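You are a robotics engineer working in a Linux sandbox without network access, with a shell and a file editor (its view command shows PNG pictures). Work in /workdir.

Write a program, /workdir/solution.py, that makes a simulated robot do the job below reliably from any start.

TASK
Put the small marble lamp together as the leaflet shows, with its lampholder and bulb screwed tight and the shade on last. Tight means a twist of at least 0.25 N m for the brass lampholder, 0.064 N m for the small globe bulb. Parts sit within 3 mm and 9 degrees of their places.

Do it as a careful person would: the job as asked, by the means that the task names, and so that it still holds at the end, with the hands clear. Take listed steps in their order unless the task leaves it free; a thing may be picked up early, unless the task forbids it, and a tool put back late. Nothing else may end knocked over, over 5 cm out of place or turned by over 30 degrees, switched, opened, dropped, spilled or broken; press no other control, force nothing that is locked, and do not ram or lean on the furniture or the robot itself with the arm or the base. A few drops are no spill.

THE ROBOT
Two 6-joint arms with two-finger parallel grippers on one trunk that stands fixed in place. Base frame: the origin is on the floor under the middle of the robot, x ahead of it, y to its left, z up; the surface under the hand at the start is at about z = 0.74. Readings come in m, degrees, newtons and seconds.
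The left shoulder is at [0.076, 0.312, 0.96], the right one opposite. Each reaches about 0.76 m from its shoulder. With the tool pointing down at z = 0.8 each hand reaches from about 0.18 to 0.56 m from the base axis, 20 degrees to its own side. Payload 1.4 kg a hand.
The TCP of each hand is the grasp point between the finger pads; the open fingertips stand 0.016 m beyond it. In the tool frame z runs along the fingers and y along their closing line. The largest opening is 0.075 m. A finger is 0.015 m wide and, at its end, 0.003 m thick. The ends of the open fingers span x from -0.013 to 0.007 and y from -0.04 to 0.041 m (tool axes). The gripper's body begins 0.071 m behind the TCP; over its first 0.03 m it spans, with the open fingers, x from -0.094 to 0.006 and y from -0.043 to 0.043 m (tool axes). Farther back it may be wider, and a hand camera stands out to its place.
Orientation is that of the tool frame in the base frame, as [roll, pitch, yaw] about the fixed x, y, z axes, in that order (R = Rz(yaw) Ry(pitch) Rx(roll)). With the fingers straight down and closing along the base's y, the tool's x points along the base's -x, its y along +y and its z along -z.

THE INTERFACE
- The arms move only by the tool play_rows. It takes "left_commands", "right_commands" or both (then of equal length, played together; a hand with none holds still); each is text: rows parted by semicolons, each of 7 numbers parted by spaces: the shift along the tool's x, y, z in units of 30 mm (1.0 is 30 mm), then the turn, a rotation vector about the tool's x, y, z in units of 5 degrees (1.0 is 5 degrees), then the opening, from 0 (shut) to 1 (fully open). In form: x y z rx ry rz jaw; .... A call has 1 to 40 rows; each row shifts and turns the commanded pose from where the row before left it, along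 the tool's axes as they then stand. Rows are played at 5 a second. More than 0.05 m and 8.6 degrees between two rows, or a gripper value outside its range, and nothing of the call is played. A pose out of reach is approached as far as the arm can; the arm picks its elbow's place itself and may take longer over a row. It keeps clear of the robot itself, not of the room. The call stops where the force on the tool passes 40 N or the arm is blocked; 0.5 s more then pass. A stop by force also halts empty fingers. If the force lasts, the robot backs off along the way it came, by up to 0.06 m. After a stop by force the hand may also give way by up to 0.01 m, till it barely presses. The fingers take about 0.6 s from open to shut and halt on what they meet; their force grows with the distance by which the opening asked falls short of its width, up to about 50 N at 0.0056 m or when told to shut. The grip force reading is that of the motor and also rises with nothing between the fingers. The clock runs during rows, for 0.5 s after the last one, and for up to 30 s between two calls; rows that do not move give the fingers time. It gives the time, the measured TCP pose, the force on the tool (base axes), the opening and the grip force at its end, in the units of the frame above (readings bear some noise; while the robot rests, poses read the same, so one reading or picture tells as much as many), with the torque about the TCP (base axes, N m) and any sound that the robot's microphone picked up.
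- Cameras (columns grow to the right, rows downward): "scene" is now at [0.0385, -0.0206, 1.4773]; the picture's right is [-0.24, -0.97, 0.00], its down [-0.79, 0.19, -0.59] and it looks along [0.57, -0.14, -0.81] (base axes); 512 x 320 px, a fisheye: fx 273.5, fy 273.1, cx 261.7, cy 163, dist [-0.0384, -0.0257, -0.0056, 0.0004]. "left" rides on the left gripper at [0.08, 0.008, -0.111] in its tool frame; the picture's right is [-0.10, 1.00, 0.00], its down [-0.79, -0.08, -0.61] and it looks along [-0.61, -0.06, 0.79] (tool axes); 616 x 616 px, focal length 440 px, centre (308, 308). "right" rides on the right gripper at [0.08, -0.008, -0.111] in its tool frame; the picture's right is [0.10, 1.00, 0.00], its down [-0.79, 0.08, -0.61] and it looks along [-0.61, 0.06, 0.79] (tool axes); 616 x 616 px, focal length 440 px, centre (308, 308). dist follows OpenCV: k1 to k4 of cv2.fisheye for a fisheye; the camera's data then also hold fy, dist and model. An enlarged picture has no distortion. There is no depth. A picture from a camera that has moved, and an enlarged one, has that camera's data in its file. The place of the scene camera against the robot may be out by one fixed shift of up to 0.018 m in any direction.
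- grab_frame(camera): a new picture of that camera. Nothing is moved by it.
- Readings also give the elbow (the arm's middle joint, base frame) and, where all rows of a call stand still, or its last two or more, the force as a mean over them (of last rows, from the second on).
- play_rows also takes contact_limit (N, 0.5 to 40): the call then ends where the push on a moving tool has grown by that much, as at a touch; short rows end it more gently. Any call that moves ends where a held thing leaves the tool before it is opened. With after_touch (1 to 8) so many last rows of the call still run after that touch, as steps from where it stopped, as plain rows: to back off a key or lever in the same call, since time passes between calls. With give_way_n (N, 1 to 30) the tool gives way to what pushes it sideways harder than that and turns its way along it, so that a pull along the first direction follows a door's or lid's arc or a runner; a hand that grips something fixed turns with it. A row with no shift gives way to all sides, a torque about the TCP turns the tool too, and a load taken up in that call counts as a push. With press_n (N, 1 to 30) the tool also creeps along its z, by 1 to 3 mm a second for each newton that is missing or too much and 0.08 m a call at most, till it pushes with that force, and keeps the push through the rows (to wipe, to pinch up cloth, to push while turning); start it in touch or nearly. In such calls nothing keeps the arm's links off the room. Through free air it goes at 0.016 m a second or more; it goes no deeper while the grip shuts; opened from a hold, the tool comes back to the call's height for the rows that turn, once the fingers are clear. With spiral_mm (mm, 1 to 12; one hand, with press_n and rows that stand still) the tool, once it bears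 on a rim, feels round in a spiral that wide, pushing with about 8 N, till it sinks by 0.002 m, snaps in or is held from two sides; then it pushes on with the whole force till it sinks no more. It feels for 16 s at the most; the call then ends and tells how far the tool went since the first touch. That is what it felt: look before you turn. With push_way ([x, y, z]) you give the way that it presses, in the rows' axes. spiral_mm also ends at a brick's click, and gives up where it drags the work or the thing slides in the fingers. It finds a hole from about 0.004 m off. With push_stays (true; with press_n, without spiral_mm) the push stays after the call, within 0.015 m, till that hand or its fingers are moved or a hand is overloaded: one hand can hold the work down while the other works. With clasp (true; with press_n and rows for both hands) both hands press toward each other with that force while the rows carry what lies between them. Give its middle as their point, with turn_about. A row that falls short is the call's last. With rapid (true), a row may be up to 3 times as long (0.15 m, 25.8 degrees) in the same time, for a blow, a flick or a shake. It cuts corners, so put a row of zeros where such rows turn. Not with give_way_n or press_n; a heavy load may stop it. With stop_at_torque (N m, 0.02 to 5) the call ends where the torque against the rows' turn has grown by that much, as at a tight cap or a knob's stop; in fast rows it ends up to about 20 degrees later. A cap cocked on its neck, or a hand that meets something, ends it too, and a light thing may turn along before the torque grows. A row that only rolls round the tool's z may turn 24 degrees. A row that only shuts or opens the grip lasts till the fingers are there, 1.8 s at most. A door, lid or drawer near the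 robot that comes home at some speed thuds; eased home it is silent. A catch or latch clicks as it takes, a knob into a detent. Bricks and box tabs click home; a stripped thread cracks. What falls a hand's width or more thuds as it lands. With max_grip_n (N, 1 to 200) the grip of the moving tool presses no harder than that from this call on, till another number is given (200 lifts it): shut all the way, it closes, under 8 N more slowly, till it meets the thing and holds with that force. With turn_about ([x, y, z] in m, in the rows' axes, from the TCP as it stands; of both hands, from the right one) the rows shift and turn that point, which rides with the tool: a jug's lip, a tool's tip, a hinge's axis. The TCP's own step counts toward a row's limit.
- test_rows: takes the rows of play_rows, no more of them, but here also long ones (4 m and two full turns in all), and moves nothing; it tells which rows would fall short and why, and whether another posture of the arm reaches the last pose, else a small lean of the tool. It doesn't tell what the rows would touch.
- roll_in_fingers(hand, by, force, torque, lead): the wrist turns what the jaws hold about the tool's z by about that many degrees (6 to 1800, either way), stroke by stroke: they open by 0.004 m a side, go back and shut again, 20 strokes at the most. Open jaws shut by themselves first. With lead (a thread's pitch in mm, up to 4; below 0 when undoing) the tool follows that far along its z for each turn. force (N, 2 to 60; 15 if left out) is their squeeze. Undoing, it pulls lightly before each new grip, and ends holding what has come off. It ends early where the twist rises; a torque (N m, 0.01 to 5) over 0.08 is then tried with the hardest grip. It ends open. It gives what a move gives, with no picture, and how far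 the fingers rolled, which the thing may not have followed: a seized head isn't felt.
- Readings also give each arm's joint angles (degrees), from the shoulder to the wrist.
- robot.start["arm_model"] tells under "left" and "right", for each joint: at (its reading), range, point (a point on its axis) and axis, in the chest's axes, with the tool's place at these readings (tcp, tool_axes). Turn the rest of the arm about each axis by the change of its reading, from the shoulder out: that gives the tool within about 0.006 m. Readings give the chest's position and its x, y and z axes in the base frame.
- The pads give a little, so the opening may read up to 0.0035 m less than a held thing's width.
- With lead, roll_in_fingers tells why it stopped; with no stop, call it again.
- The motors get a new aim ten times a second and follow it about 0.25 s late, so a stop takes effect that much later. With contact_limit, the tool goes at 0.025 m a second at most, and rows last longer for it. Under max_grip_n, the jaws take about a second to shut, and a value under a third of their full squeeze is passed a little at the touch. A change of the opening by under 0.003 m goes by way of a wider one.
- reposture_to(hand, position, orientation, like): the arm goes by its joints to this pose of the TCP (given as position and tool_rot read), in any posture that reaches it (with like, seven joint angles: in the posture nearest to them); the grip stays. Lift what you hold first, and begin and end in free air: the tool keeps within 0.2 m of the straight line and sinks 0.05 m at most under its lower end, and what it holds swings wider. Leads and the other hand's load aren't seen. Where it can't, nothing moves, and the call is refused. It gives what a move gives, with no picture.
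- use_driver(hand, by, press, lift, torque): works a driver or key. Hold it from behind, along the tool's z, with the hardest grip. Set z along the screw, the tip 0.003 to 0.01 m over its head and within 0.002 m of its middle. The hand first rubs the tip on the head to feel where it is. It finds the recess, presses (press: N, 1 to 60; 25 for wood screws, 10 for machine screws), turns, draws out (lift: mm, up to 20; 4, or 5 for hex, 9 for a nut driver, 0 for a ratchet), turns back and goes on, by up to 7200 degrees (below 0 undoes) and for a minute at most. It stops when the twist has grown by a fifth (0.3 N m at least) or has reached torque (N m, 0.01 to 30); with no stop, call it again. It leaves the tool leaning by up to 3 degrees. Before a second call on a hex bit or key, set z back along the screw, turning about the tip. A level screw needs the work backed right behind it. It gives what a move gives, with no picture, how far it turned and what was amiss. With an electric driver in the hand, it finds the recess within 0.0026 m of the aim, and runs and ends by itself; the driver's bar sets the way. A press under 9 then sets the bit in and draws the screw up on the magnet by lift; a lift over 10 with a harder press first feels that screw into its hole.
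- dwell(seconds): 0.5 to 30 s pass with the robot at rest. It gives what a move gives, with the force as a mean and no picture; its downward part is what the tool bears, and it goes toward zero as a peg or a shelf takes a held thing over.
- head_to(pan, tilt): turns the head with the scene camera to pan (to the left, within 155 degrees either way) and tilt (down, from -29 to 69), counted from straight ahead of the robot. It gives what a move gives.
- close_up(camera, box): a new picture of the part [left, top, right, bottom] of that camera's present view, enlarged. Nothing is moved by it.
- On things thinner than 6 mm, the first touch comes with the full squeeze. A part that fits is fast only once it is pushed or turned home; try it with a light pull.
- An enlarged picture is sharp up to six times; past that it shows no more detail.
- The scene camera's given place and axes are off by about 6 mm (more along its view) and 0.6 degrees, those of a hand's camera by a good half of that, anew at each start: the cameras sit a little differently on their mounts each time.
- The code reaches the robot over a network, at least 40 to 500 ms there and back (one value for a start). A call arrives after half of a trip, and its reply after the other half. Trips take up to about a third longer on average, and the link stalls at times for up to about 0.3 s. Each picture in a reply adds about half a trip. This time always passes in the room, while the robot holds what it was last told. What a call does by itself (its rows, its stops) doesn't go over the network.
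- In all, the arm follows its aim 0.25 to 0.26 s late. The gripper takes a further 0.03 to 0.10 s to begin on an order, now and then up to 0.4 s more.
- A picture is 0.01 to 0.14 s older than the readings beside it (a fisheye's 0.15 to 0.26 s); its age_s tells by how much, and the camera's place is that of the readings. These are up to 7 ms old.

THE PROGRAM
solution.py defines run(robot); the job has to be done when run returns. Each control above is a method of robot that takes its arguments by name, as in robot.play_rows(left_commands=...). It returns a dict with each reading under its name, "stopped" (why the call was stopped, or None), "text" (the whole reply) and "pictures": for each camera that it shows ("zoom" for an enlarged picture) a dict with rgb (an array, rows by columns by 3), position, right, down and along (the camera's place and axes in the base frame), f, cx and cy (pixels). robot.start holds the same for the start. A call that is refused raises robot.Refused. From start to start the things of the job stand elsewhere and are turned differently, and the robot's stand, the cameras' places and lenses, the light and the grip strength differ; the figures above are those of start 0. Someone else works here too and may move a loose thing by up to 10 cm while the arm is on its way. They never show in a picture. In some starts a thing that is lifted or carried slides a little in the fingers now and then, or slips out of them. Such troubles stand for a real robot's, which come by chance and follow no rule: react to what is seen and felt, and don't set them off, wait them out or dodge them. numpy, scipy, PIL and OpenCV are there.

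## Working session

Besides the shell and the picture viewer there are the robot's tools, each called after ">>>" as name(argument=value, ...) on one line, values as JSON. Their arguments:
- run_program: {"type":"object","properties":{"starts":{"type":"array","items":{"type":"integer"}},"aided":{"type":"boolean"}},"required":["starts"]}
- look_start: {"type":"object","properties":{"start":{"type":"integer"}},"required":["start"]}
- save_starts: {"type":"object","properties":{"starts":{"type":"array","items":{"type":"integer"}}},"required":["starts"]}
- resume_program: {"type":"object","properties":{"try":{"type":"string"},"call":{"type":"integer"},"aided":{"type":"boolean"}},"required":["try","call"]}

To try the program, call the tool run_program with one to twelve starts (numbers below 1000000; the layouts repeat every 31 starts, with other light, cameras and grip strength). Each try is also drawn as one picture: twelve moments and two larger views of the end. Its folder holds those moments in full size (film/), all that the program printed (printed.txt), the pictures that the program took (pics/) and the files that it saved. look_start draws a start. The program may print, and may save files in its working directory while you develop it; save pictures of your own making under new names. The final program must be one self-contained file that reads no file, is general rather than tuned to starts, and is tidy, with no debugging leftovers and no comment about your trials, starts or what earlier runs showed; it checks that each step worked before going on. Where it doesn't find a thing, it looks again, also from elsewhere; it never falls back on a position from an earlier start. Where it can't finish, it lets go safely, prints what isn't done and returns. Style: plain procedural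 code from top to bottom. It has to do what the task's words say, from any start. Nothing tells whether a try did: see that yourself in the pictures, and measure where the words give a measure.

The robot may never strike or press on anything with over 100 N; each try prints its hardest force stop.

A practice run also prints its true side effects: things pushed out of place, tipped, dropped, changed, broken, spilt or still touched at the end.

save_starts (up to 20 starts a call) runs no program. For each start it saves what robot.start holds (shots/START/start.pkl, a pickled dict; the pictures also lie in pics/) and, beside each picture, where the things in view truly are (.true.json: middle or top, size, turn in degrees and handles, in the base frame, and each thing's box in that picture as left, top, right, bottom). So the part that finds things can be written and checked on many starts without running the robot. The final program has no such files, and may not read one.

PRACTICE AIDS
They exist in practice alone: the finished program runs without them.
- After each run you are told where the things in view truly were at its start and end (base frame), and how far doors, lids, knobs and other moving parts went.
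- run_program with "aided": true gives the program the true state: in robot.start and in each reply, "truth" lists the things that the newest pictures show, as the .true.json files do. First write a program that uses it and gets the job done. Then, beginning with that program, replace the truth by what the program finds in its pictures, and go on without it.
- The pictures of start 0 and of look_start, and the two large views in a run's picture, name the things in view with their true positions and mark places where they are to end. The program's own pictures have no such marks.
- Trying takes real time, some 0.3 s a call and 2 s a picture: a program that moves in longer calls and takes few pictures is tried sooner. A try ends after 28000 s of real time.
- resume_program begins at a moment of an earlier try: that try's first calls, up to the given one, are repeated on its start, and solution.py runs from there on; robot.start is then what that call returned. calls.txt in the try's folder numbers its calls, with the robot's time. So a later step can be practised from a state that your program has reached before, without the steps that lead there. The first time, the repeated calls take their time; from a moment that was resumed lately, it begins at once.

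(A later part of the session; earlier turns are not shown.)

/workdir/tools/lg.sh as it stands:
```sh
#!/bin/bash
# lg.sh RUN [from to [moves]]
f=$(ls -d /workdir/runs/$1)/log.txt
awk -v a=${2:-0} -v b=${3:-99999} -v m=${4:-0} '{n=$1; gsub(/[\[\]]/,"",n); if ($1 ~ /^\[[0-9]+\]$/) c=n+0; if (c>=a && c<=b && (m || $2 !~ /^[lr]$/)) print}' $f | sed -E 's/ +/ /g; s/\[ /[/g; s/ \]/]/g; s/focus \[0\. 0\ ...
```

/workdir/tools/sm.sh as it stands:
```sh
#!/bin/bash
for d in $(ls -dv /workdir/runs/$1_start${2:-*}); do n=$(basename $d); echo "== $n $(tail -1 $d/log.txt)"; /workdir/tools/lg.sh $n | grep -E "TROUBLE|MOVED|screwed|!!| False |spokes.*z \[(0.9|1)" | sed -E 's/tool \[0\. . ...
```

```bash
cd /workdir; wc -l /tmp/d3.txt; grep -E "FAIL|tight|limit|\] .*\[" /tmp/d3.txt | cut -c1-200; tools/lg.sh 056_start52 295 380 1 | cut -c1-210 | grep -v "^\[[0-9]*\] \(leaflet\|shade\|tray\|holder\|ring\|bulb\|spokes\) " | tail -n +8 | head -60; for s in 16 325 87 324 54; do tools/sm.sh 056 $s 170 | grep -v spokes; done
```

```text
200 /tmp/d3.txt
[302] l t429 n2 true [504.5 -17.3 905.9] yaw -88.8 lag [0.4 0.8 -1.5 0.9 0.3 0.1] F [-0.2 0.4 -0.] T [0.22 0.03 -0.12] Tz 0.01 o 37.3 g 27.6 
[303] l t430 n2 true [505.3 -17.1 894.9] yaw -88.8 lag [1.1 1.1 3.6 0.3 -0.3 0.1] F [-0.6 0.9 1.] T [0.17 -0.03 -0.06] Tz 0.0 o 37.3 g 28.0 
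[304] l t431 n1 true [504. -18.1 881.9] yaw -88.9 lag [-0.2 0.1 3. 0.2 -0.4 -0.] F [-0.7 0.4 0.7] T [0.13 -0.1 0.05] Tz 0.04 o 37.3 g 27.6 
[305] l t432 n1 true [504.8 -16.9 877.4] yaw -88.8 lag [0.6 1.3 2.4 0.3 -0.3 0.1] F [-0.6 0.8 0.7] T [0.12 -0.07 -0.01] Tz 0.05 o 37.3 g 28.1 
[306] l t433 n1 true [503.9 -18.6 877.2] yaw -88.9 lag [-0.5 -0.4 4.1 0.2 -0.4 -0.] F [-1. 0.4 1.] T [0.18 -0.12 0.07] Tz -0.03 o 37.3 g 27.7 
[307] l t434 n1 true [504.5 -17.7 877.2] yaw -88.8 lag [0.2 0.6 5.8 0.2 -0.4 0.1] F [-1.1 1. 1.5] T [0.2 -0.1 0.03] Tz 0.01 o 37.3 g 27.2 
[308] l t435 n1 true [504.3 -18.4 877.6] yaw -88.9 lag [-0.1 -0.1 7.9 0.1 -0.4 0.] F [-1.5 1. 2.] T [0.25 -0.13 0.09] Tz -0.02 o 37.3 g 27.6 
[309] l t436 n1 true [504.8 -17.9 876.9] yaw -88.8 lag [0.4 0.5 9.3 -0.1 -0.3 0.1] F [-1.5 1.5 2.4] T [0.23 -0.1 0.05] Tz 0.01 o 37.3 g 27.4 
[310] l t438 n1 true [504.1 -18.3 876.7] yaw -89.0 lag [-0.3 0.1 10.4 -0.1 -0.2 -0.1] F [-1.8 1.8 2.8] T [0.29 -0.1 0.01] Tz -0.02 o 37.3 g 27.6 
[311] l t439 n1 true [504. -18.6 877.6] yaw -88.9 lag [-0.2 -0.2 0.7 -0.1 0.1 0.1] F [-0.2 -0.1 0.2] T [-0.01 -0.02 0.08] Tz 0.01 o 37.3 g 27.5 
[312] l t440 n2 true [503.3 -18.5 877.7] yaw -89.0 lag [-0.6 0.1 0.1 0. 0.2 -0.] F [-0.1 0.2 0.1] T [-0. 0.01 -0.02] Tz -0.01 o 46.2 g 0.0 
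[313] l t442 n6 true [502.3 -18.5 963.5] yaw -89.1 lag [-1.5 0.2 -1.6 0.1 0.3 -0.1] F [-0.1 0. -0.2] T [-0.03 -0.01 -0.01] Tz -0.02 o 46.2 g 0.0 
[315] look left band True [band 0.88/40 0.86/86] tool [-0.1 0.1 0.2 0. -0. 0.] focus [0.2 -0.3 0.2 0.2] TRUE yaw -180.0 tilt 0 z [0.862 0.867] diff [-2.1 1.4 0.7]
[315] ==== step 6 flared
[316] l t452 n38 true [171.9 561. 981.1] yaw 49.8 lag [2. 1.5 1.1 0.1 -0.2 -0.2] F [0.6 0.1 0.4] T [-0.06 0.08 0.01] Tz -0.02 o 46.2 g 0.0 
[318] r t462 n41 true [371.2 -93.3 836.2] yaw 54.5 lag [0.3 -0.6 0.9 0.3 0. -0.2] F [-0.5 -1.1 1.1] T [0.09 0.02 0.02] Tz 0.02 o 72.3 g 0.1 
[319] look right flared True [flared 0.86/160] tool [0.1 -2.1 -1.4 0.1 -0.1 -0.1] focus [-1. 0.4 -0.1 -0.1] TRUE yaw 144.0 tilt 0 z [0.74 0.79] diff [-1.3 1.6 -0.1]
[320] r t463 n1 true [370. -91.4 822.2] yaw 54.5 lag [0.4 0.3 2.8 0.2 -0.2 -0.3] F [-1.7 -0.6 1.9] T [-0.14 -0.03 -0.17] Tz 0.0 o 72.3 g 0.0 
[321] r t464 n1 true [369.2 -91.7 818.4] yaw 54.9 lag [-0.3 0.9 0.7 0. 0.1 0.] F [-0.4 0.4 0.2] T [-0.09 0.01 -0.07] Tz -0.01 o 72.3 g 0.2 
[322] r t465 n1 true [369.4 -92.7 818.4] yaw 54.5 lag [-0.5 0.4 -0.6 -0.1 0.4 -0.2] F [0.1 1. -0.6] T [-0.06 -0. -0.11] Tz 0.01 o 72.3 g 0.1 
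[323] r t466 n1 true [370.9 -92.4 808.3] yaw 54.5 lag [0.7 0.4 1.2 -0.1 -0.1 -0.2] F [-0.5 0.4 0.4] T [-0.14 0.01 -0.12] Tz -0.04 o 72.3 g 0.2 
[324] r t467 n1 true [368.9 -93. 795.2] yaw 54.5 lag [-0.7 -0.2 0.1 -0.2 -0.1 -0.3] F [-0.9 0.5 0.4] T [-0.1 -0.12 -0.21] Tz -0.04 o 72.3 g 0.0 
[325] r t468 n1 true [369.3 -92.5 791.7] yaw 54.7 lag [-0.9 -0.1 -1. 0. 0. -0.2] F [-0.1 0.5 -0.3] T [0.05 -0.09 -0.1] Tz -0.01 o 72.3 g 0.1 
[326] look right flared True [flared 0.96/160] tool [-0.6 -0.6 -0.7 -0.1 0.1 0.] focus [-1.1 -0.5 -0. 0.8] TRUE yaw 144.0 tilt 0 z [0.74 0.79] diff [-2.4 1.2 -0.1]
[327] r t470 n1 true [370.1 -92.1 791.8] yaw 55.5 lag [0.4 0.5 0.5 0. -0.2 -0.] F [0. 0.5 -0.2] T [-0.03 -0.03 -0.07] Tz -0.06 o 72.3 g 0.0 
[328] r t471 n1 true [369. -92.3 790.6] yaw 55.5 lag [0.5 1. 0.6 0. -0.1 -0.] F [0.2 0.8 -0.4] T [-0.04 -0.01 -0.06] Tz 0.01 o 72.3 g 0.0 
[329] r t473 n2 true [368.1 -93. 790.] yaw 55.5 lag [-0.4 0.4 0. -0. -0.1 0.] F [-0.2 0.5 -0.1] T [-0.01 -0.08 -0.09] Tz 0.04 o 49.5 g 46.0 {max_grip_n: 50}
[330] !! play_rows stopped in row 3 right hand: the held thing left the tool; the commanded pose is now the measured one stopped in row 3 right hand: the held thing left the tool; the commanded pose is now the 
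[330] JOINTS [25.2 10.8 0.0 148.6 -35.1 64.1 -16.3] misread [-0.5 -0.9 1.3 -2.1 1.4 2.] aims [[25.0 18.0 150.0 -41.0 26.0 -16.0] [25.0 15.0 150.0 -37.0 26.0 -16.0] [25.0 11.0 149.0 -33.0 26.0 -16.0]]
[330] r t475 n3 true [377.1 -86.9 840.7] yaw 55.8 lag [0. 0. 0. 0. 0. 0.] F [-0.4 -0.3 0.5] T [-0.02 -0.01 -0.01] Tz 0.02 o 0.5 g 0.0 
[330] TROUBLE the right arm stopped: stopped in row 3 right hand: the held thing left the tool; the commanded pose is now the measured one [assemble fit_part take lift steer move]
[331] r t477 n2 true [367.4 -91.9 830.] yaw 55.9 lag [-9.5 -4.8 -10. -1.2 2.5 0.] F [-1. -1. -0.8] T [0.03 -0.01 0.05] Tz 0.01 o 72.7 g 0.1 
[332] r t485 n37 true [165.5 -559.1 989.7] yaw -50.1 lag [-3.7 0.4 9.2 -1.3 3.2 -0.2] F [2.3 2.8 6.4] T [-0.22 1.1 -0.29] Tz -0.01 o 72.7 g 0.0 
[333] r t487 n4 true [166.1 -560.2 990.2] yaw -50.3 lag [-3.1 -0.7 9.7 -1.3 2.9 -0.4] F [2.2 2.5 6.6] T [-0.14 1.07 -0.29] Tz -0.02 o 72.7 g 0.0 
[334] r t488 n4 true [164. -561.1 989.6] yaw -50.1 lag [-5.3 -1.5 9.3 -1.5 3. -0.3] F [0.8 1.9 6.3] T [-0.09 0.84 -0.17] Tz 0.01 o 72.7 g 0.0 
[343] survey [6.1 1.5 -9.4 0.2 0.1 -0.]
[343] foot [503.7 -28.3 740.] yaw 0.3 lean 0.0 0.60 
[343] flared [492.3 -27.9 781.8] yaw 179.0 lean 82.0 0.00 TRUE yaw 143.0 tilt 0 z [0.74 0.79] diff [94.6 60.5 20.3]
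[343] ==== step 6 flared
[345] l t505 n41 true [455.8 -26.2 855.8] yaw -1.0 lag [1.9 1.2 1.9 -0. -0.3 -0.1] F [0.7 0.8 0.2] T [-0.08 0.03 -0.21] Tz 0.01 o 69.0 g 0.2 
[346] look left flared False [flared 0.10/144] tool [0. 0. -0. 0. 0. 0.] 
[347] l t507 n1 true [455.8 -26.2 855.8] yaw -1.0 lag [1.9 1.2 1.9 -0. -0.3 -0.1] F [0.7 0.8 0.2] T [-0.08 0.03 -0.21] Tz 0.0 o 69.0 g 0.0 
[348] look left flared False [flared 0.10/146] tool [0. 0. 0. 0. 0. 0.] 
[348] TROUBLE the flared isnt where it should be [assemble fit_part take check_look]
[349] l t510 n8 true [453.7 -25.9 960.6] yaw -1.1 lag [-0.2 1.4 -2.7 0.4 0.2 -0.1] F [0.6 0.2 -0.6] T [-0.03 -0.04 -0.1] Tz -0.03 o 69.0 g 0.0 
[350] l t519 n40 true [170.9 560.1 979.3] yaw 50.0 lag [1. 0.1 -0.7 -0.2 -0.1 -0.] F [0.4 0.1 -0.4] T [-0.02 0.03 0.03] Tz 0.06 o 69.0 g 0.0 
[351] l t520 n4 true [170.1 561.2 980.6] yaw 49.9 lag [0.1 1.3 0.5 -0.4 0.2 -0.1] F [-0.2 0.4 0.6] T [-0.18 0.02 -0.04] Tz -0.03 o 69.0 g 0.0 
[352] l t522 n4 true [171.9 559.6 979.9] yaw 50.2 lag [2. -0.4 -0. 0.1 -0.4 0.2] F [1. -0.3 -0.3] T [0.09 0.09 0.12] Tz -0.02 o 69.0 g 0.0 
[361] survey [6.1 1.5 -9.4 0.2 0.1 -0.]
[361] foot [503.7 -28.3 740.] yaw 0.3 lean 0.0 0.60 
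[361] flared [492.3 -27.9 781.8] yaw 179.0 lean 82.0 0.00 TRUE yaw 143.0 tilt 0 z [0.74 0.79] diff [94.6 60.5 20.3]
[361] ==== step 6 flared
[363] r t538 n44 true [452.7 -27.1 854.2] yaw -0.8 lag [-1.3 0.2 0.1 -0.1 0.1 0.2] F [-0.6 -0.1 0.5] T [0. -0. 0.01] Tz -0.06 o 69.2 g 0.0 
[364] look right flared False [flared 0.14/143] tool [-0. 0. 0. 0. 0. 0.] 
[365] r t540 n1 true [452.6 -26.9 854.3] yaw -0.8 lag [-1.4 0.4 0.2 -0.1 0.1 0.2] F [-0.8 -0.1 0.5] T [-0.01 -0. -0.01] Tz 0.0 o 69.2 g 0.0 
[366] look right flared False [flared 0.14/144] tool [0. 0. 0. 0. 0. 0.] 
[366] TROUBLE the flared isnt where it should be [assemble fit_part take check_look]
[367] r t543 n8 true [453.7 -26.2 961.5] yaw -0.6 lag [-0.2 1.1 -3.2 -0.2 0.2 0.4] F [0.7 0.5 -0.9] T [-0.05 -0.04 0.03] Tz -0.04 o 69.2 g 0.0 
[368] r t551 n38 true [171.5 -560.6 980.8] yaw -49.7 lag [1.5 -0.6 0.8 -0.2 0.1 0.3] F [0.9 0.2 0.4] T [-0.03 0.19 -0.02] Tz 0.0 o 69.2 g 0.0 
[369] r t553 n4 true [171.4 -559.8 981.] yaw -49.7 lag [1.4 0.2 1. 0.2 0.2 0.3] F [0.9 0.3 0.8] T [0.04 0.22 -0.02] Tz -0.03 o 69.2 g 0.1 
== 056_start16 [766] real 1710 cpu 44 routes 3
[34] ** MOVED tall marble taper [0.54 -0.023 0.77] 27.0 0
[34] look left taper False [taper 0.03/136] 
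[36] look left taper False [taper 0.05/137] 
[36] TROUBLE the taper isnt where it should be [take check_look]
[51] askew False [538.2 -20.8 740.] yaw 26.6 lean 0.0 TRUE yaw 27.0 tilt 0 z [0.74 0.8] 
[567] screwed 118 median 0.07 last [0.27 0.21 0.29 0.23 -0.01 0.51 0.67 0.86]
[713] screwed 76 median 0.05 last [0.06 0.02 0.17 0.16 0.17 0.13 0.37 0.24]
== 056_start325 [803] real 2197 cpu 60 routes 6
[422] !! play_rows stopped in row 2 left hand: the held thing left the tool
[422] screwed 38 median 0.08 last [0.08 0.04 0.09 0.07 0.12 0.08 0.09 0.04]
[422] TROUBLE the left arm stopped: stopped in row 2 left hand: the held thing left the tool
[584] screwed 100 median 0.1 last [0.26 0.41 0.41 -0.09 0.4 0.44 0.46 0.5]
[589] !! play_rows None heard: thud
[590] ** MOVED small globe bulb [0.341 -0.235 0.756] 159.0 71
[590] look right bulb False [bulb 0.02/113] 
[592] look right bulb False [bulb 0.01/113] tool [-0. 0. 0. 0. 0. 0.] focus [0. -0. -0. 0.] TRUE yaw 159.0 tilt 71 z [0.72 0.791] 
[592] TROUBLE the bulb isnt where it should be [take check_look]
[610] askew False [356.2 -209.6 745.5] yaw -117.9 lean 72.4 TRUE yaw 159.0 tilt 71 z [0.72 0.791] 
[746] screwed 73 median 0.07 last [0.1 0.08 0.01 0.08 0.07 0.08 0.43 0.23]
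== 056_start87 [810] real 1751 cpu 54 routes 5
[119] ** MOVED green marble block [0.401 0.409 0.747] -48.0 0
[119] look left green False [green 0.96/128 green 0.03/131] tool [-0. 0. -0. 0. 0. 0.] focus [0. -0. 0. 0.] TRUE yaw 13.0 tilt 0 z [0.74 0.754] 
[121] look left green False [green 0.96/128 green 0.04/131] 
[121] TROUBLE the green isnt where it should be [take check_look]
[136] askew False [401.5 410.1 740.] yaw -47.7 lean 0.0 TRUE yaw -48.0 tilt 0 z [0.74 0.754] 
[377] ** MOVED brass lampholder [0.271 0.161 0.759] -112.0 0
[442] !! play_rows stopped in row 2 left hand: the held thing left the tool
[442] screwed 20 median 0.09 last [0.12 0.11 0.1 0.13 0.07 0.1 0.13 0.05]
[442] TROUBLE the left arm stopped: stopped in row 2 left hand: the held thing left the tool
[603] screwed 84 median 0.07 last [0.13 0.07 0.18 0.18 0.08 0.44 0.42 0.75]
[753] screwed 74 median 0.06 last [0.05 0.04 0.06 0.03 0.12 0.2 0.24 0.25]
== 056_start324 [876] real 2115 cpu 79 routes 8
[362] !! play_rows stopped in row 3 left hand: the held thing left the tool
[362] TROUBLE the left arm stopped: stopped in row 3 left hand: the held thing left the tool
[368] ** MOVED small linen lampshade [0.292 -0.347 0.785] -107.0 0
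[368] ** MOVED brass lampholder [0.256 -0.25 0.759] -82.0 180
[380] askew False [259.1 -248.4 778.] yaw -0.2 lean 180.0 TRUE yaw -82.0 tilt 180 z [0.74 0.778] 
[407] ** MOVED brass lampholder [0.279 0.121 0.766] -112.0 117
[411] askew False [282.7 106.5 776.] yaw 108.8 lean 116.6 TRUE yaw -112.0 tilt 117 z [0.725 0.808] 
[426] ** MOVED brass lampholder [0.317 0.119 0.794] -73.0 57
[438] ** MOVED brass lampholder [0.316 0.117 0.763] -81.0 55
[439] askew False [319.9 135.3 753.] yaw -108.4 lean 56.7 TRUE yaw -81.0 tilt 55 z [0.722 0.804] 
[674] screwed 118 median 0.07 last [0.39 0.27 0.3 0.44 0.34 0.31 0.39 0.51]
[829] screwed 76 median 0.05 last [0.07 0.06 0.18 0.16 0.16 0.16 0.43 0.27]
== 056_start54 [753] real 1882 cpu 46 routes 4
[518] screwed 107 median 0.08 last [0.18 0.3 0.25 0.31 0.32 0.44 0.39 0.47]
[557] screwed 1 median -0.03 last [-0.03]
[557] TROUBLE the bulb has missed its thread [screw_in]
[709] screwed 74 median 0.06 last [0.06 0.06 0.08 0.07 0.11 0.15 0.32 0.26]
```

```bash
cd /workdir; ls; wc -l src/*.py; cat src/60_look.py
```

```text
pics
runs
shots
solution.py
solution_054.py
src
src_031
src_037
src_039
src_040
src_041
src_042
src_043
src_047
src_048
src_049
src_052
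src_053
start0
tools
v
    83 src/10_base.py
    51 src/15_parts.py
    78 src/20_shapes.py
   203 src/30_vision.py
   171 src/35_find.py
   174 src/40_arm.py
   282 src/50_motion.py
   370 src/60_look.py
   155 src/70_plan.py
   307 src/80_job.py
   130 src/90_debug.py
    53 src/x0.py
   169 src/x1.py
    15 src/x10.py
     4 src/x11.py
    51 src/x12.py
    29 src/x13.py
     7 src/x14.py
    32 src/x2.py
    30 src/x3.py
    24 src/x4.py
    30 src/x5.py
    22 src/x6.py
    11 src/x7.py
    14 src/x8.py
    36 src/x9.py
  2531 total


# ---------------------------------------------------------------- looking

STANDING = firmness([1.5, 1.5, 0.2], [FLAT, FLAT, 1.5])
THREADED = firmness([0.5, 0.5, 3], [0.2, 0.2, 1.5])


def scene_view(w, box):
    picture = w["robot"].close_up(camera="scene", box=[int(edge) for edge in box])["pictures"]["zoom"]
    view = make_view(picture, w["scene"])
    arms = [body for hand in HANDS for body in arm_bodies(hand, true_pose(w[hand]), w[hand]["opening"])]
    view["arms"] = [dict(body, T=inv(view["T"]) @ body["T"]) for body in arms + [TRUNK]]
    return view


def scene_close_up(w, point, radius):
    """An enlarged view of the scene camera round a point."""
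    lens = w["lens"]
    x, y, z = apply(inv(w["scene"] @ camera_pose(lens)), point)
    angle = np.arctan2(np.hypot(x, y), z)
    angle *= 1 + sum(k * angle ** (2 * n + 2) for n, k in enumerate(lens["dist"]))
    half = np.clip(lens["f"] * radius / np.linalg.norm([x, y, z]), 42, 155)
    middle = [lens["cx"], lens["cy"]] + lens["f"] * angle * unit(np.array([x, y]))
    middle = middle.clip(half, np.array(lens["rgb"].shape[1::-1]) - half)
    return scene_view(w, [*(middle - half), *(middle + half)])


def table_view(w):
    """A sharp view of the whole table."""
    w["lens"] = w["robot"].grab_frame(camera="scene")["pictures"]["scene"]
    return mosaic([scene_view(w, [left, top, left + 136, top + 136]) for left in (72, 190, 308) for top in (56, 136)])


def trunk_offset(view, middle, outward, length):
    """How far from its place an edge of the trunk shows. It is the first step in tone, going outward."""
    offsets = np.outer(np.arange(-32, 33) * MM, outward)
    edge = middle + np.outer(np.linspace(-0.5, 0.5, 31) * length, np.cross(outward, UP))
    pixels = project(view, edge + offsets[:, None])
    tone = sample(view["tone"], pixels)
    steps = np.median(np.linalg.norm(tone[4:] - tone[:-4], axis=2) * in_picture(view, pixels[2:-2]), axis=1)
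    first = (steps > 6).argmax()
    return offsets[2 + first + steps[first:first + 5].argmax()] * (steps.max() > 6)


def level_scene(w, view):
    """Correct the scene camera so that the things found stand upright on the table, and the trunk is in its place."""
    ties = [(view, None, view["read"], firmness(12, 0.6))]
    ties += [(thing, None, thing["T"], firmness([50, 50, FLAT], [FLAT, FLAT, 3])) for thing in w["things"]]
    bodies = [thing for thing in w["things"] if thing["kind"] != "leaflet"]
    adjust([view], bodies, [], ties, view["T"][:3, 3], (6, 5, 4, 3, 2, 2, 1.5))
    x, y, z = TRUNK_CORNER
    for share, edge in ((1, ([x, 0, z], [1, 0, 0], 0.2)), (1, ([x - 0.01, y, z], [0, 1, 0], 0.01)),
                        (0.5, ([x - 0.01, -y, z], [0, -1, 0], 0.01))):
        back = pose(-share * trunk_offset(view, *edge))
        for thing in w["things"] + [view]:
            thing["T"] = back @ thing["T"]
    w["scene"] = view["T"] @ inv(view["read"])
    for leaflet in things_of(w, "leaflet"):
        lay_on(view, leaflet, bodies, [-2 * DEG, 0, 2 * DEG], 0.04)


def things_of(w, kind):
    return [thing for thing in w["things"] if thing["kind"] == kind]


def missing(w, kind):
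    """How many things of this kind should be on the table and aren't accounted for."""
    return (EXTRAS + ORDER[w["done"]:]).count(kind) - len(things_of(w, kind))


def find_all(w, view, colours, *kinds, least=0.25):
    """Find the missing things of these kinds, the surest first.

    Once the work has begun, parts may have fallen over, against something or onto the tray.
    """
    while any(missing(w, kind) for kind in kinds):
        rests, known = [(kind, 0) for kind in kinds], w["things"]
        if w["done"] or w["tried"]:
            rests += [(hold["kind"], hold["tilt"]) for hold in HOLDS if hold["tilt"]] + [*product(SLABS, (25, 55))]
            known = things_but(w, *things_of(w, "tray"))
        found = [find(view, colours, kind, w["lamp"]["shape"] if kind == "foot" else SHAPES[kind],
                      known if kind == ORDER[w["done"]] else w["things"], tilt)
                 for kind, tilt in rests if kind in kinds and missing(w, kind)]
        thing = max(found, key=lambda entry: entry["likeness"])
        if thing["likeness"] < least:
            return
        if thing["kind"] == ORDER[w["done"]]:
            lift_onto(view, thing, things_of(w, "tray") + things_of(w, "band"))
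        w["things"].append(thing)


def find_bands(w, view, colours):
    """Bands that lie on the tray's ridges."""
    for tray in things_of(w, "tray"):
        for ridge in tray["shape"][1:]:
            band = {"kind": "band", "shape": SHAPES["band"], "T": tray["T"] @ pose([0, ridge["middle"][1], RIDGE])}
            lay_on(view, band, w["things"], [-2 * DEG, 0, 2 * DEG], 0.004)
            known = any(np.linalg.norm(middle_of(other) - middle_of(band)) < 0.02 for other in things_of(w, "band"))
            shows = support(view, band, [])[0] > max(support(view, dict(tray, shape=[ridge]), [])[0], 0.3)
            if missing(w, "band") and shows and coloured(view, band, [], colours) > 0.6 and not known:
                w["things"].append(band)


def in_place(view, thing, things, colours):
    others = [other for other in things if other is not thing and other["kind"] != "tray"]
    share, count = support(view, thing, things)
    return coloured(view, thing, others, colours) > 0.45 and (share > 0.4 or count < 8)


def on_lamp(w, part):
    off = np.linalg.norm(part["T"][:2, 3] - w["lamp"]["T"][:2, 3])
    return off < 0.012 and 0.01 < height_of(part) < ENTRY[w["done"]] - 0.004


def find_on_lamp(w, view, colours):
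    """The part of the present step, if it has been left at some height on the lamp or has fallen on its plate."""
    step, kind, foot = w["done"], ORDER[w["done"]], w["lamp"]["T"]
    tries = [{"kind": kind, "shape": SHAPES[kind], "T": raised(foot, height)}
             for height in np.arange(SEAT[step], ENTRY[step] - 0.004, MM)]
    for hold, x, y in product(HOLDS, (-0.04, 0, 0.04), (-0.04, 0, 0.04)):
        if hold["kind"] == kind and (x or y):
            part = dict(tries[0], T=foot @ pose([x, y, PLATE]) @ resting(SHAPES[kind], hold["tilt"]))
            lay_on(view, part, w["things"], turns_to_try(kind, hold["tilt"]), 0.025)
            on_plate = 0.02 < np.abs(apply(inv(foot), middle_of(part))[:2]).max() < 0.067
            if on_plate and support(view, part, w["things"])[1] > 25:
                tries.append(part)
    part = max(tries, key=lambda thing: support(view, thing, w["things"])[0] * coloured(view, thing, [], colours))
    if support(view, part, w["things"])[0] > 0.55 and coloured(view, part, [], colours) > 0.6:
        w["things"].append(part)


def turn_by_marks(w, thing, marks, turns):
    """Give the thing the one of these turns at which its brass marks stand out, if one clearly does."""
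    view, scores = scene_close_up(w, middle_of(thing), 0.1), np.zeros(len(turns))
    _, green, blue = np.moveaxis(np.log(cv2.GaussianBlur(view["rgb"], (0, 0), 1.5) + 4), 2, 0)
    for k, turn in enumerate(turns):
        eye, points = view["T"][:3, 3], apply(thing["T"] @ upright([0, 0, 0], turn), marks * MM)
        seen = ~hidden(eye, 0.99 * points[0] + 0.01 * eye, w["things"]) & ~behind_arms(view, points[0])
        yellow = sample(green - blue, project(view, points))
        scores[k] = (np.tanh((yellow[0] - yellow[1:].max(0)).clip(0) / 0.3) - 0.25) @ seen
    best = turns[scores.argmax()]
    if scores.max() > scores[np.abs(wrap(turns - best, 120 * DEG)) > 6 * DEG].max() + 4:
        thing["T"] = thing["T"] @ upright([0, 0, 0], best)


def see_spokes(w, shade):
    turn_by_marks(w, shade, SPOKES, np.arange(-60, 60, 0.5) * DEG)
    for arm in (w[hand] for hand in HANDS if w[hand]["held"] is shade):
        arm["grip"] = inv(true_pose(arm)) @ shade["T"]


def survey(w):
    """Keep the things that still show where they were, and find the others."""
    view, first = table_view(w), not any(w[hand]["calibrated"] for hand in HANDS)
    colours = colour_masks(view)
    held = [w[hand]["held"] for hand in HANDS if w[hand]["held"]]
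    w["things"] = held + [thing for thing in things_but(w, *held) if in_place(view, thing, w["things"], colours)]
    for kind in ("leaflet", "foot"):
        find_all(w, view, colours, kind)
    if missing(w, "foot"):
        if first:
            w["robot"].head_to(pan=25 * (-1) ** len(w["troubles"]), tilt=55)
            w["things"] = []
        raise RuntimeError("the lamp's foot isn't in sight")
    w["lamp"] = things_of(w, "foot")[0]
    if w["tried"] and missing(w, ORDER[w["done"]]):
        find_on_lamp(w, view, colours)
    for kind in ("shade", "tray"):
        find_all(w, view, colours, kind)
    if first:
        level_scene(w, view)
    find_bands(w, view, colours)
    for kinds in (["holder", "ring", "band"], ["taper", "flared", "bulb"], ["green"]):
        find_all(w, view, colours, *kinds)
    if w["troubles"].count(w["done"]) > 1:
        find_all(w, view, colours, ORDER[w["done"]], least=0.12)
    if first:
        level_scene(w, view)
        w["brink"] = min(thing["T"][0, 3] for thing in w["things"])  # the table reaches at least this near
    turn_by_marks(w, w["lamp"], DOT, np.arange(4) * 90 * DEG)
    for shade in things_of(w, "shade"):
        if not any(shade is part for part in held):
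            see_spokes(w, shade)


def mount_of(arm):
    return twisted(np.eye(4), arm["errors"][MOUNT], CAMERA)


def hand_picture(w, arm):
    return w["robot"].grab_frame(camera=arm["name"])["pictures"][arm["name"]]


def hand_view(arm, picture):
    tool = true_pose(arm)
    view = make_view(picture, tool @ mount_of(arm) @ inv(arm["read"]))
    view["arms"] = hand_bodies(inv(view["T"]) @ tool, arm["opening"]) + [dict(TRUNK, T=inv(view["T"]))]
    return view


def learn(arm, model, twist, after):
    """Update the arm's errors from the twist that a fit gave its camera, and the covariance it left."""
    before = model @ arm["doubt"] @ model.T
    gain = arm["doubt"] @ model.T @ np.linalg.inv(before)
    arm["errors"] = arm["errors"] + gain @ twist
    arm["doubt"] = arm["doubt"] - gain @ (before - after) @ gain.T


def see_fingers(arm, picture):
    """Learn the camera's place on the hand from where the fingers show."""
    view = hand_view(arm, picture)
    view["T"], view["arms"] = inv(true_pose(arm)) @ view["T"], []
    start, fingers = view["T"], fingers_at(np.eye(4), arm["opening"], FINGER_LINES)
    points, ways = (np.concatenate(part) for part in zip(*[outline(view, finger, []) for finger in fingers]))
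    doubt = arm["doubt"][MOUNT, MOUNT]
    shift = best_shift(view, points, ways, 12000 * np.sqrt(doubt[1, 1]))[1]
    view["T"] = start @ pose(np.r_[-shift * 0.13 / view["f"], 0])
    after = adjust([view], fingers, [], [(view, None, start, np.linalg.inv(doubt))], CAMERA, (8, 6, 4, 3, 2, 1.5))
    if min(support(view, finger, [])[0] for finger in fingers) > 0.6:
        learn(arm, np.eye(len(ERROR_SPREAD))[MOUNT], twist_between(start, view["T"], CAMERA), after)


def in_fingers(arm):
    """How a held part may lie against where it is taken to be."""
    part = PARTS[arm["held"]["kind"]]
    return firmness([part["slide"], 0.7, 3], part["wobble"], rot(UP * yaw_of(true_pose(arm))))


def borne_out(views, body, bodies):
    """The share of the body's outline that these views bear out; a glimpse of it counts for less."""
    shares, counts = np.array([support(view, body, bodies) for view in views]).T
    return shares @ np.sqrt(counts) / (np.sqrt(counts).sum() + 1)


def seek_in_fingers(arm, views, part, bodies):
    """Fit the held part anew, from all the ways in which it may have slid or turned between the fingers."""
    tool, start, slide = true_pose(arm), part["T"], 2 * PARTS[part["kind"]]["slide"]
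    axes, about = rot(UP * yaw_of(tool)), apply(tool, np.array(arm["hold"]["pad"]) * MM)
    ways = product((-slide, 0, slide), (-12, -6, 0, 6), [0], (-10, 0, 10))
    if part["kind"] == "bulb":
        ways = product([0], (-6, 0), range(-30, 31, 10), range(-30, 31, 10))
    tries = [(borne_out(views, part, bodies) + 0.05, start)]
    for ahead, up, roll, pitch in ways:
        part["T"] = twisted(start, np.r_[axes @ [ahead, 0, up] * MM, axes @ [roll, pitch, 0] * DEG], about)
        for reaches in ((8, 5), (3, 1.5)):
            adjust(views, [part], bodies, [(part, None, part["T"], in_fingers(arm) / 4)], about, reaches)
        far = np.linalg.norm(twist_between(start, part["T"], about) * np.repeat([5, 0.25], 3))
        tries.append((borne_out(views, part, bodies) - far, part["T"]))
    part["T"] = max(tries, key=lambda entry: entry[0])[1]


def look(w, arm, focus, from_head=False, picture=None):
    """Fit the hand's camera, the thing in focus and any held part to new pictures.

    Returns whether they all showed as expected; only then is anything learnt.
    """
    held, about = arm["held"], true_pose(arm)[:3, 3]
    view = hand_view(arm, picture or hand_picture(w, arm))
    start, model = view["T"], error_model(arm["name"], arm["read"], arm["load"], about)
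    doubt = model @ arm["doubt"] @ model.T
    near = [thing for thing in w["things"] if thing is focus or thing is held or
            (thing["kind"] not in ("leaflet", "shade") and in_picture(view, project(view, middle_of(thing)), -60))]
    screens = [thing for thing in w["things"] if not any(thing is other for other in near)]
    views = [view]
    if from_head:
        views.append(scene_close_up(w, middle_of(held or focus) - UP * 0.03, 0.06 + width_of(held or focus) / 2))
    places = [v["T"] for v in views]
    swing = 3 * np.sqrt(np.trace(doubt[3:, 3:]) + np.trace(doubt[:3, :3]) / 0.2 ** 2)
    for coarse in (swing > 4 * DEG, swing <= 4 * DEG):
        copies = [dict(thing) for thing in near]
        checked = [copy for copy, thing in zip(copies, near) if thing is focus or thing is held]
        for v, T in zip(views, places):
            v["T"] = T
        ties = [(view, None, start, np.linalg.inv(doubt))] + [(v, None, v["T"], firmness(0.8, 0.15)) for v in views[1:]]
        for copy, thing in zip(copies, near):
            firm = (in_fingers(arm) if thing is held else 100 * STANDING if thing is w["lamp"] else
                    THREADED if on_lamp(w, thing) else STANDING)
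            ties.append((copy, view if thing is held else None, thing["T"], firm))
        standing = [copy for copy, thing in zip(copies, near) if thing is not held]
        if coarse and standing:
            swing_camera(view, standing, screens, np.clip(swing, 5.5 * DEG, 12 * DEG))
            for copy, thing in zip(copies, near):
                if thing is held:
                    copy["T"] = view["T"] @ inv(start) @ thing["T"]
        after = adjust(views, copies, screens, ties, about, (12, 8, 6, 4, 3, 2, 1.5))
        for copy, thing in zip(copies, near):
            if thing is held and borne_out(views, copy, copies + screens) < 0.7:
                seek_in_fingers(arm, views, copy, copies + screens)
        if all(borne_out(views, copy, copies + screens) > (0.46 if arm["calibrated"] else 0.56) for copy in checked):
            learn(arm, model, twist_between(start, view["T"], about), after[:6, :6])
            for copy, thing in zip(copies, near):
                if thing is held or (thing is focus and thing is not w["lamp"]):
                    thing["T"] = copy["T"]
            if held:
                arm["grip"] = inv(true_pose(arm)) @ held["T"]
            return True
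    return False


def likely_poses(view, part):
    """The part turned about its middle in all ways, the slighter ones more finely; the poses that fit best."""
    about, rough = middle_of(part), []
    for turn in np.random.default_rng(0).normal(size=(3000, 3)) * np.linspace(5, 70, 3000)[:, None] * DEG:
        T = twisted(part["T"], np.r_[0, 0, 0, turn], about)
        points, ways = outline(dict(view, arms=[]), dict(part, T=T), [], 10)
        if len(points) and (T[2, 2] > 0 or part["kind"] not in SLABS):
            score, shift = best_shift(view, points, ways, 50)
            way = view["T"][:3, :2] @ shift * apply(inv(view["T"]), about)[2] / view["f"]
            rough.append((score * np.sqrt(len(points)), pose(way) @ T))
    return [T for _, T in sorted(rough, key=lambda entry: entry[0])[-80:]]


def lies_askew(w, arm, part):
    """Fit a loose part anew, in all the ways that it may lean on something. Tells whether it lies much otherwise."""
    picture = hand_picture(w, arm)
    look(w, arm, part, picture=picture)
    start, about = part["T"], middle_of(part)
    view, head = hand_view(arm, picture), scene_close_up(w, about, 0.08)
    best = max(borne_out([view, head], part, things_but(w, part)) + 0.13, 0.55)
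    for T in likely_poses(view, part) if best < 0.85 else []:
        trial, views = dict(part, T=T), [view, dict(head)]
        adjust([view], [trial], [], [(trial, None, T, firmness(5, 8))], about, (10, 7, 5, 3))
        ties = [(trial, None, trial["T"], firmness(5, 8)), (views[1], None, head["T"], firmness(1.5, FLAT))]
        adjust(views, [trial], [], ties, about, (6, 4, 3, 1.5))
        score = borne_out(views, trial, []) - 3 * np.linalg.norm(middle_of(trial) - about)
        if score > best and levels_of(trial).min() > TABLE - 0.004:
            alike = [trial["T"] @ upright([0, 0, 0], turn) for turn in like_turns(part["kind"])]
            best, part["T"] = score, min(alike, key=lambda T: T[2, 0])
    if np.linalg.norm((part["T"] - start)[:3, 2]) < 3 * DEG and np.linalg.norm(middle_of(part) - about) < 6 * MM:
        part["T"] = part["T"] @ upright([0, 0, 0], like_turn(part["kind"], inv(part["T"]) @ start))
        return False
    return True


def search(w, kind):
    """Look over the table with the hands' cameras, for a part that the head doesn't see."""
    for hand, (x, y, heading) in product(HANDS, ((0.25, 0.22, -95), (0.5, 0.22, -70), (0.36, 0.25, 70))):
        arm, goal = w[hand], pose([x, y * SIDE[hand], 0.97], tool_axes(heading * DEG * SIDE[hand], 0))
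        if missing(w, kind) and room(arm, [goal], hand_balls(FULL_OPENING), w["things"])[0] > 0.02:
            park(w, w[OTHER[hand]])
            arm["jaw"] = FULL_OPENING
            travel(w, arm, goal)
            view = hand_view(arm, hand_picture(w, arm))
            colours = colour_masks(view)
            find_bands(w, view, colours)
            find_all(w, view, colours, kind)


def calibrate(w, arm):
    """Learn the arm's errors by looking at the lamp's foot from several sides."""
    hand, foot = arm["name"], w["lamp"]["T"][:3, 3]
    bearing, seen = stance_of(hand, w["lamp"]["T"])[0], 0
    stands = [(-30, 15, 0.15, 0.19, 0.07), (5, 25, 0.14, 0.17, 0.05),
              (40, 25, 0.13, 0.16, 0.065), (20, 45, 0.12, 0.14, 0.06)]
    for turn, slant, back, height, jaw in np.roll(stands, -len(w["troubles"]), axis=0):
        heading = bearing - SIDE[hand] * turn * DEG
        goal = pose(foot + [-back * np.cos(heading), -back * np.sin(heading), height], tool_axes(heading, slant * DEG))
        gap = room(arm, [goal], hand_balls(FULL_OPENING), obstacles(w, arm))[0]
        if gap > 0.025 and joint_room(arm, goal) > 6 * DEG:
            arm["jaw"] = jaw
            travel(w, arm, goal)
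            picture = hand_picture(w, arm)
            see_fingers(arm, picture)
            if not look(w, arm, w["lamp"], picture=picture):
                break
            seen += 1
    if not seen:
        raise RuntimeError(f"the {hand} hand's camera doesn't show the lamp's foot")
    arm["calibrated"], arm["misread"] = True, joints_for(hand, arm["read"])[0] - joints_for(hand, true_pose(arm))[0]
```

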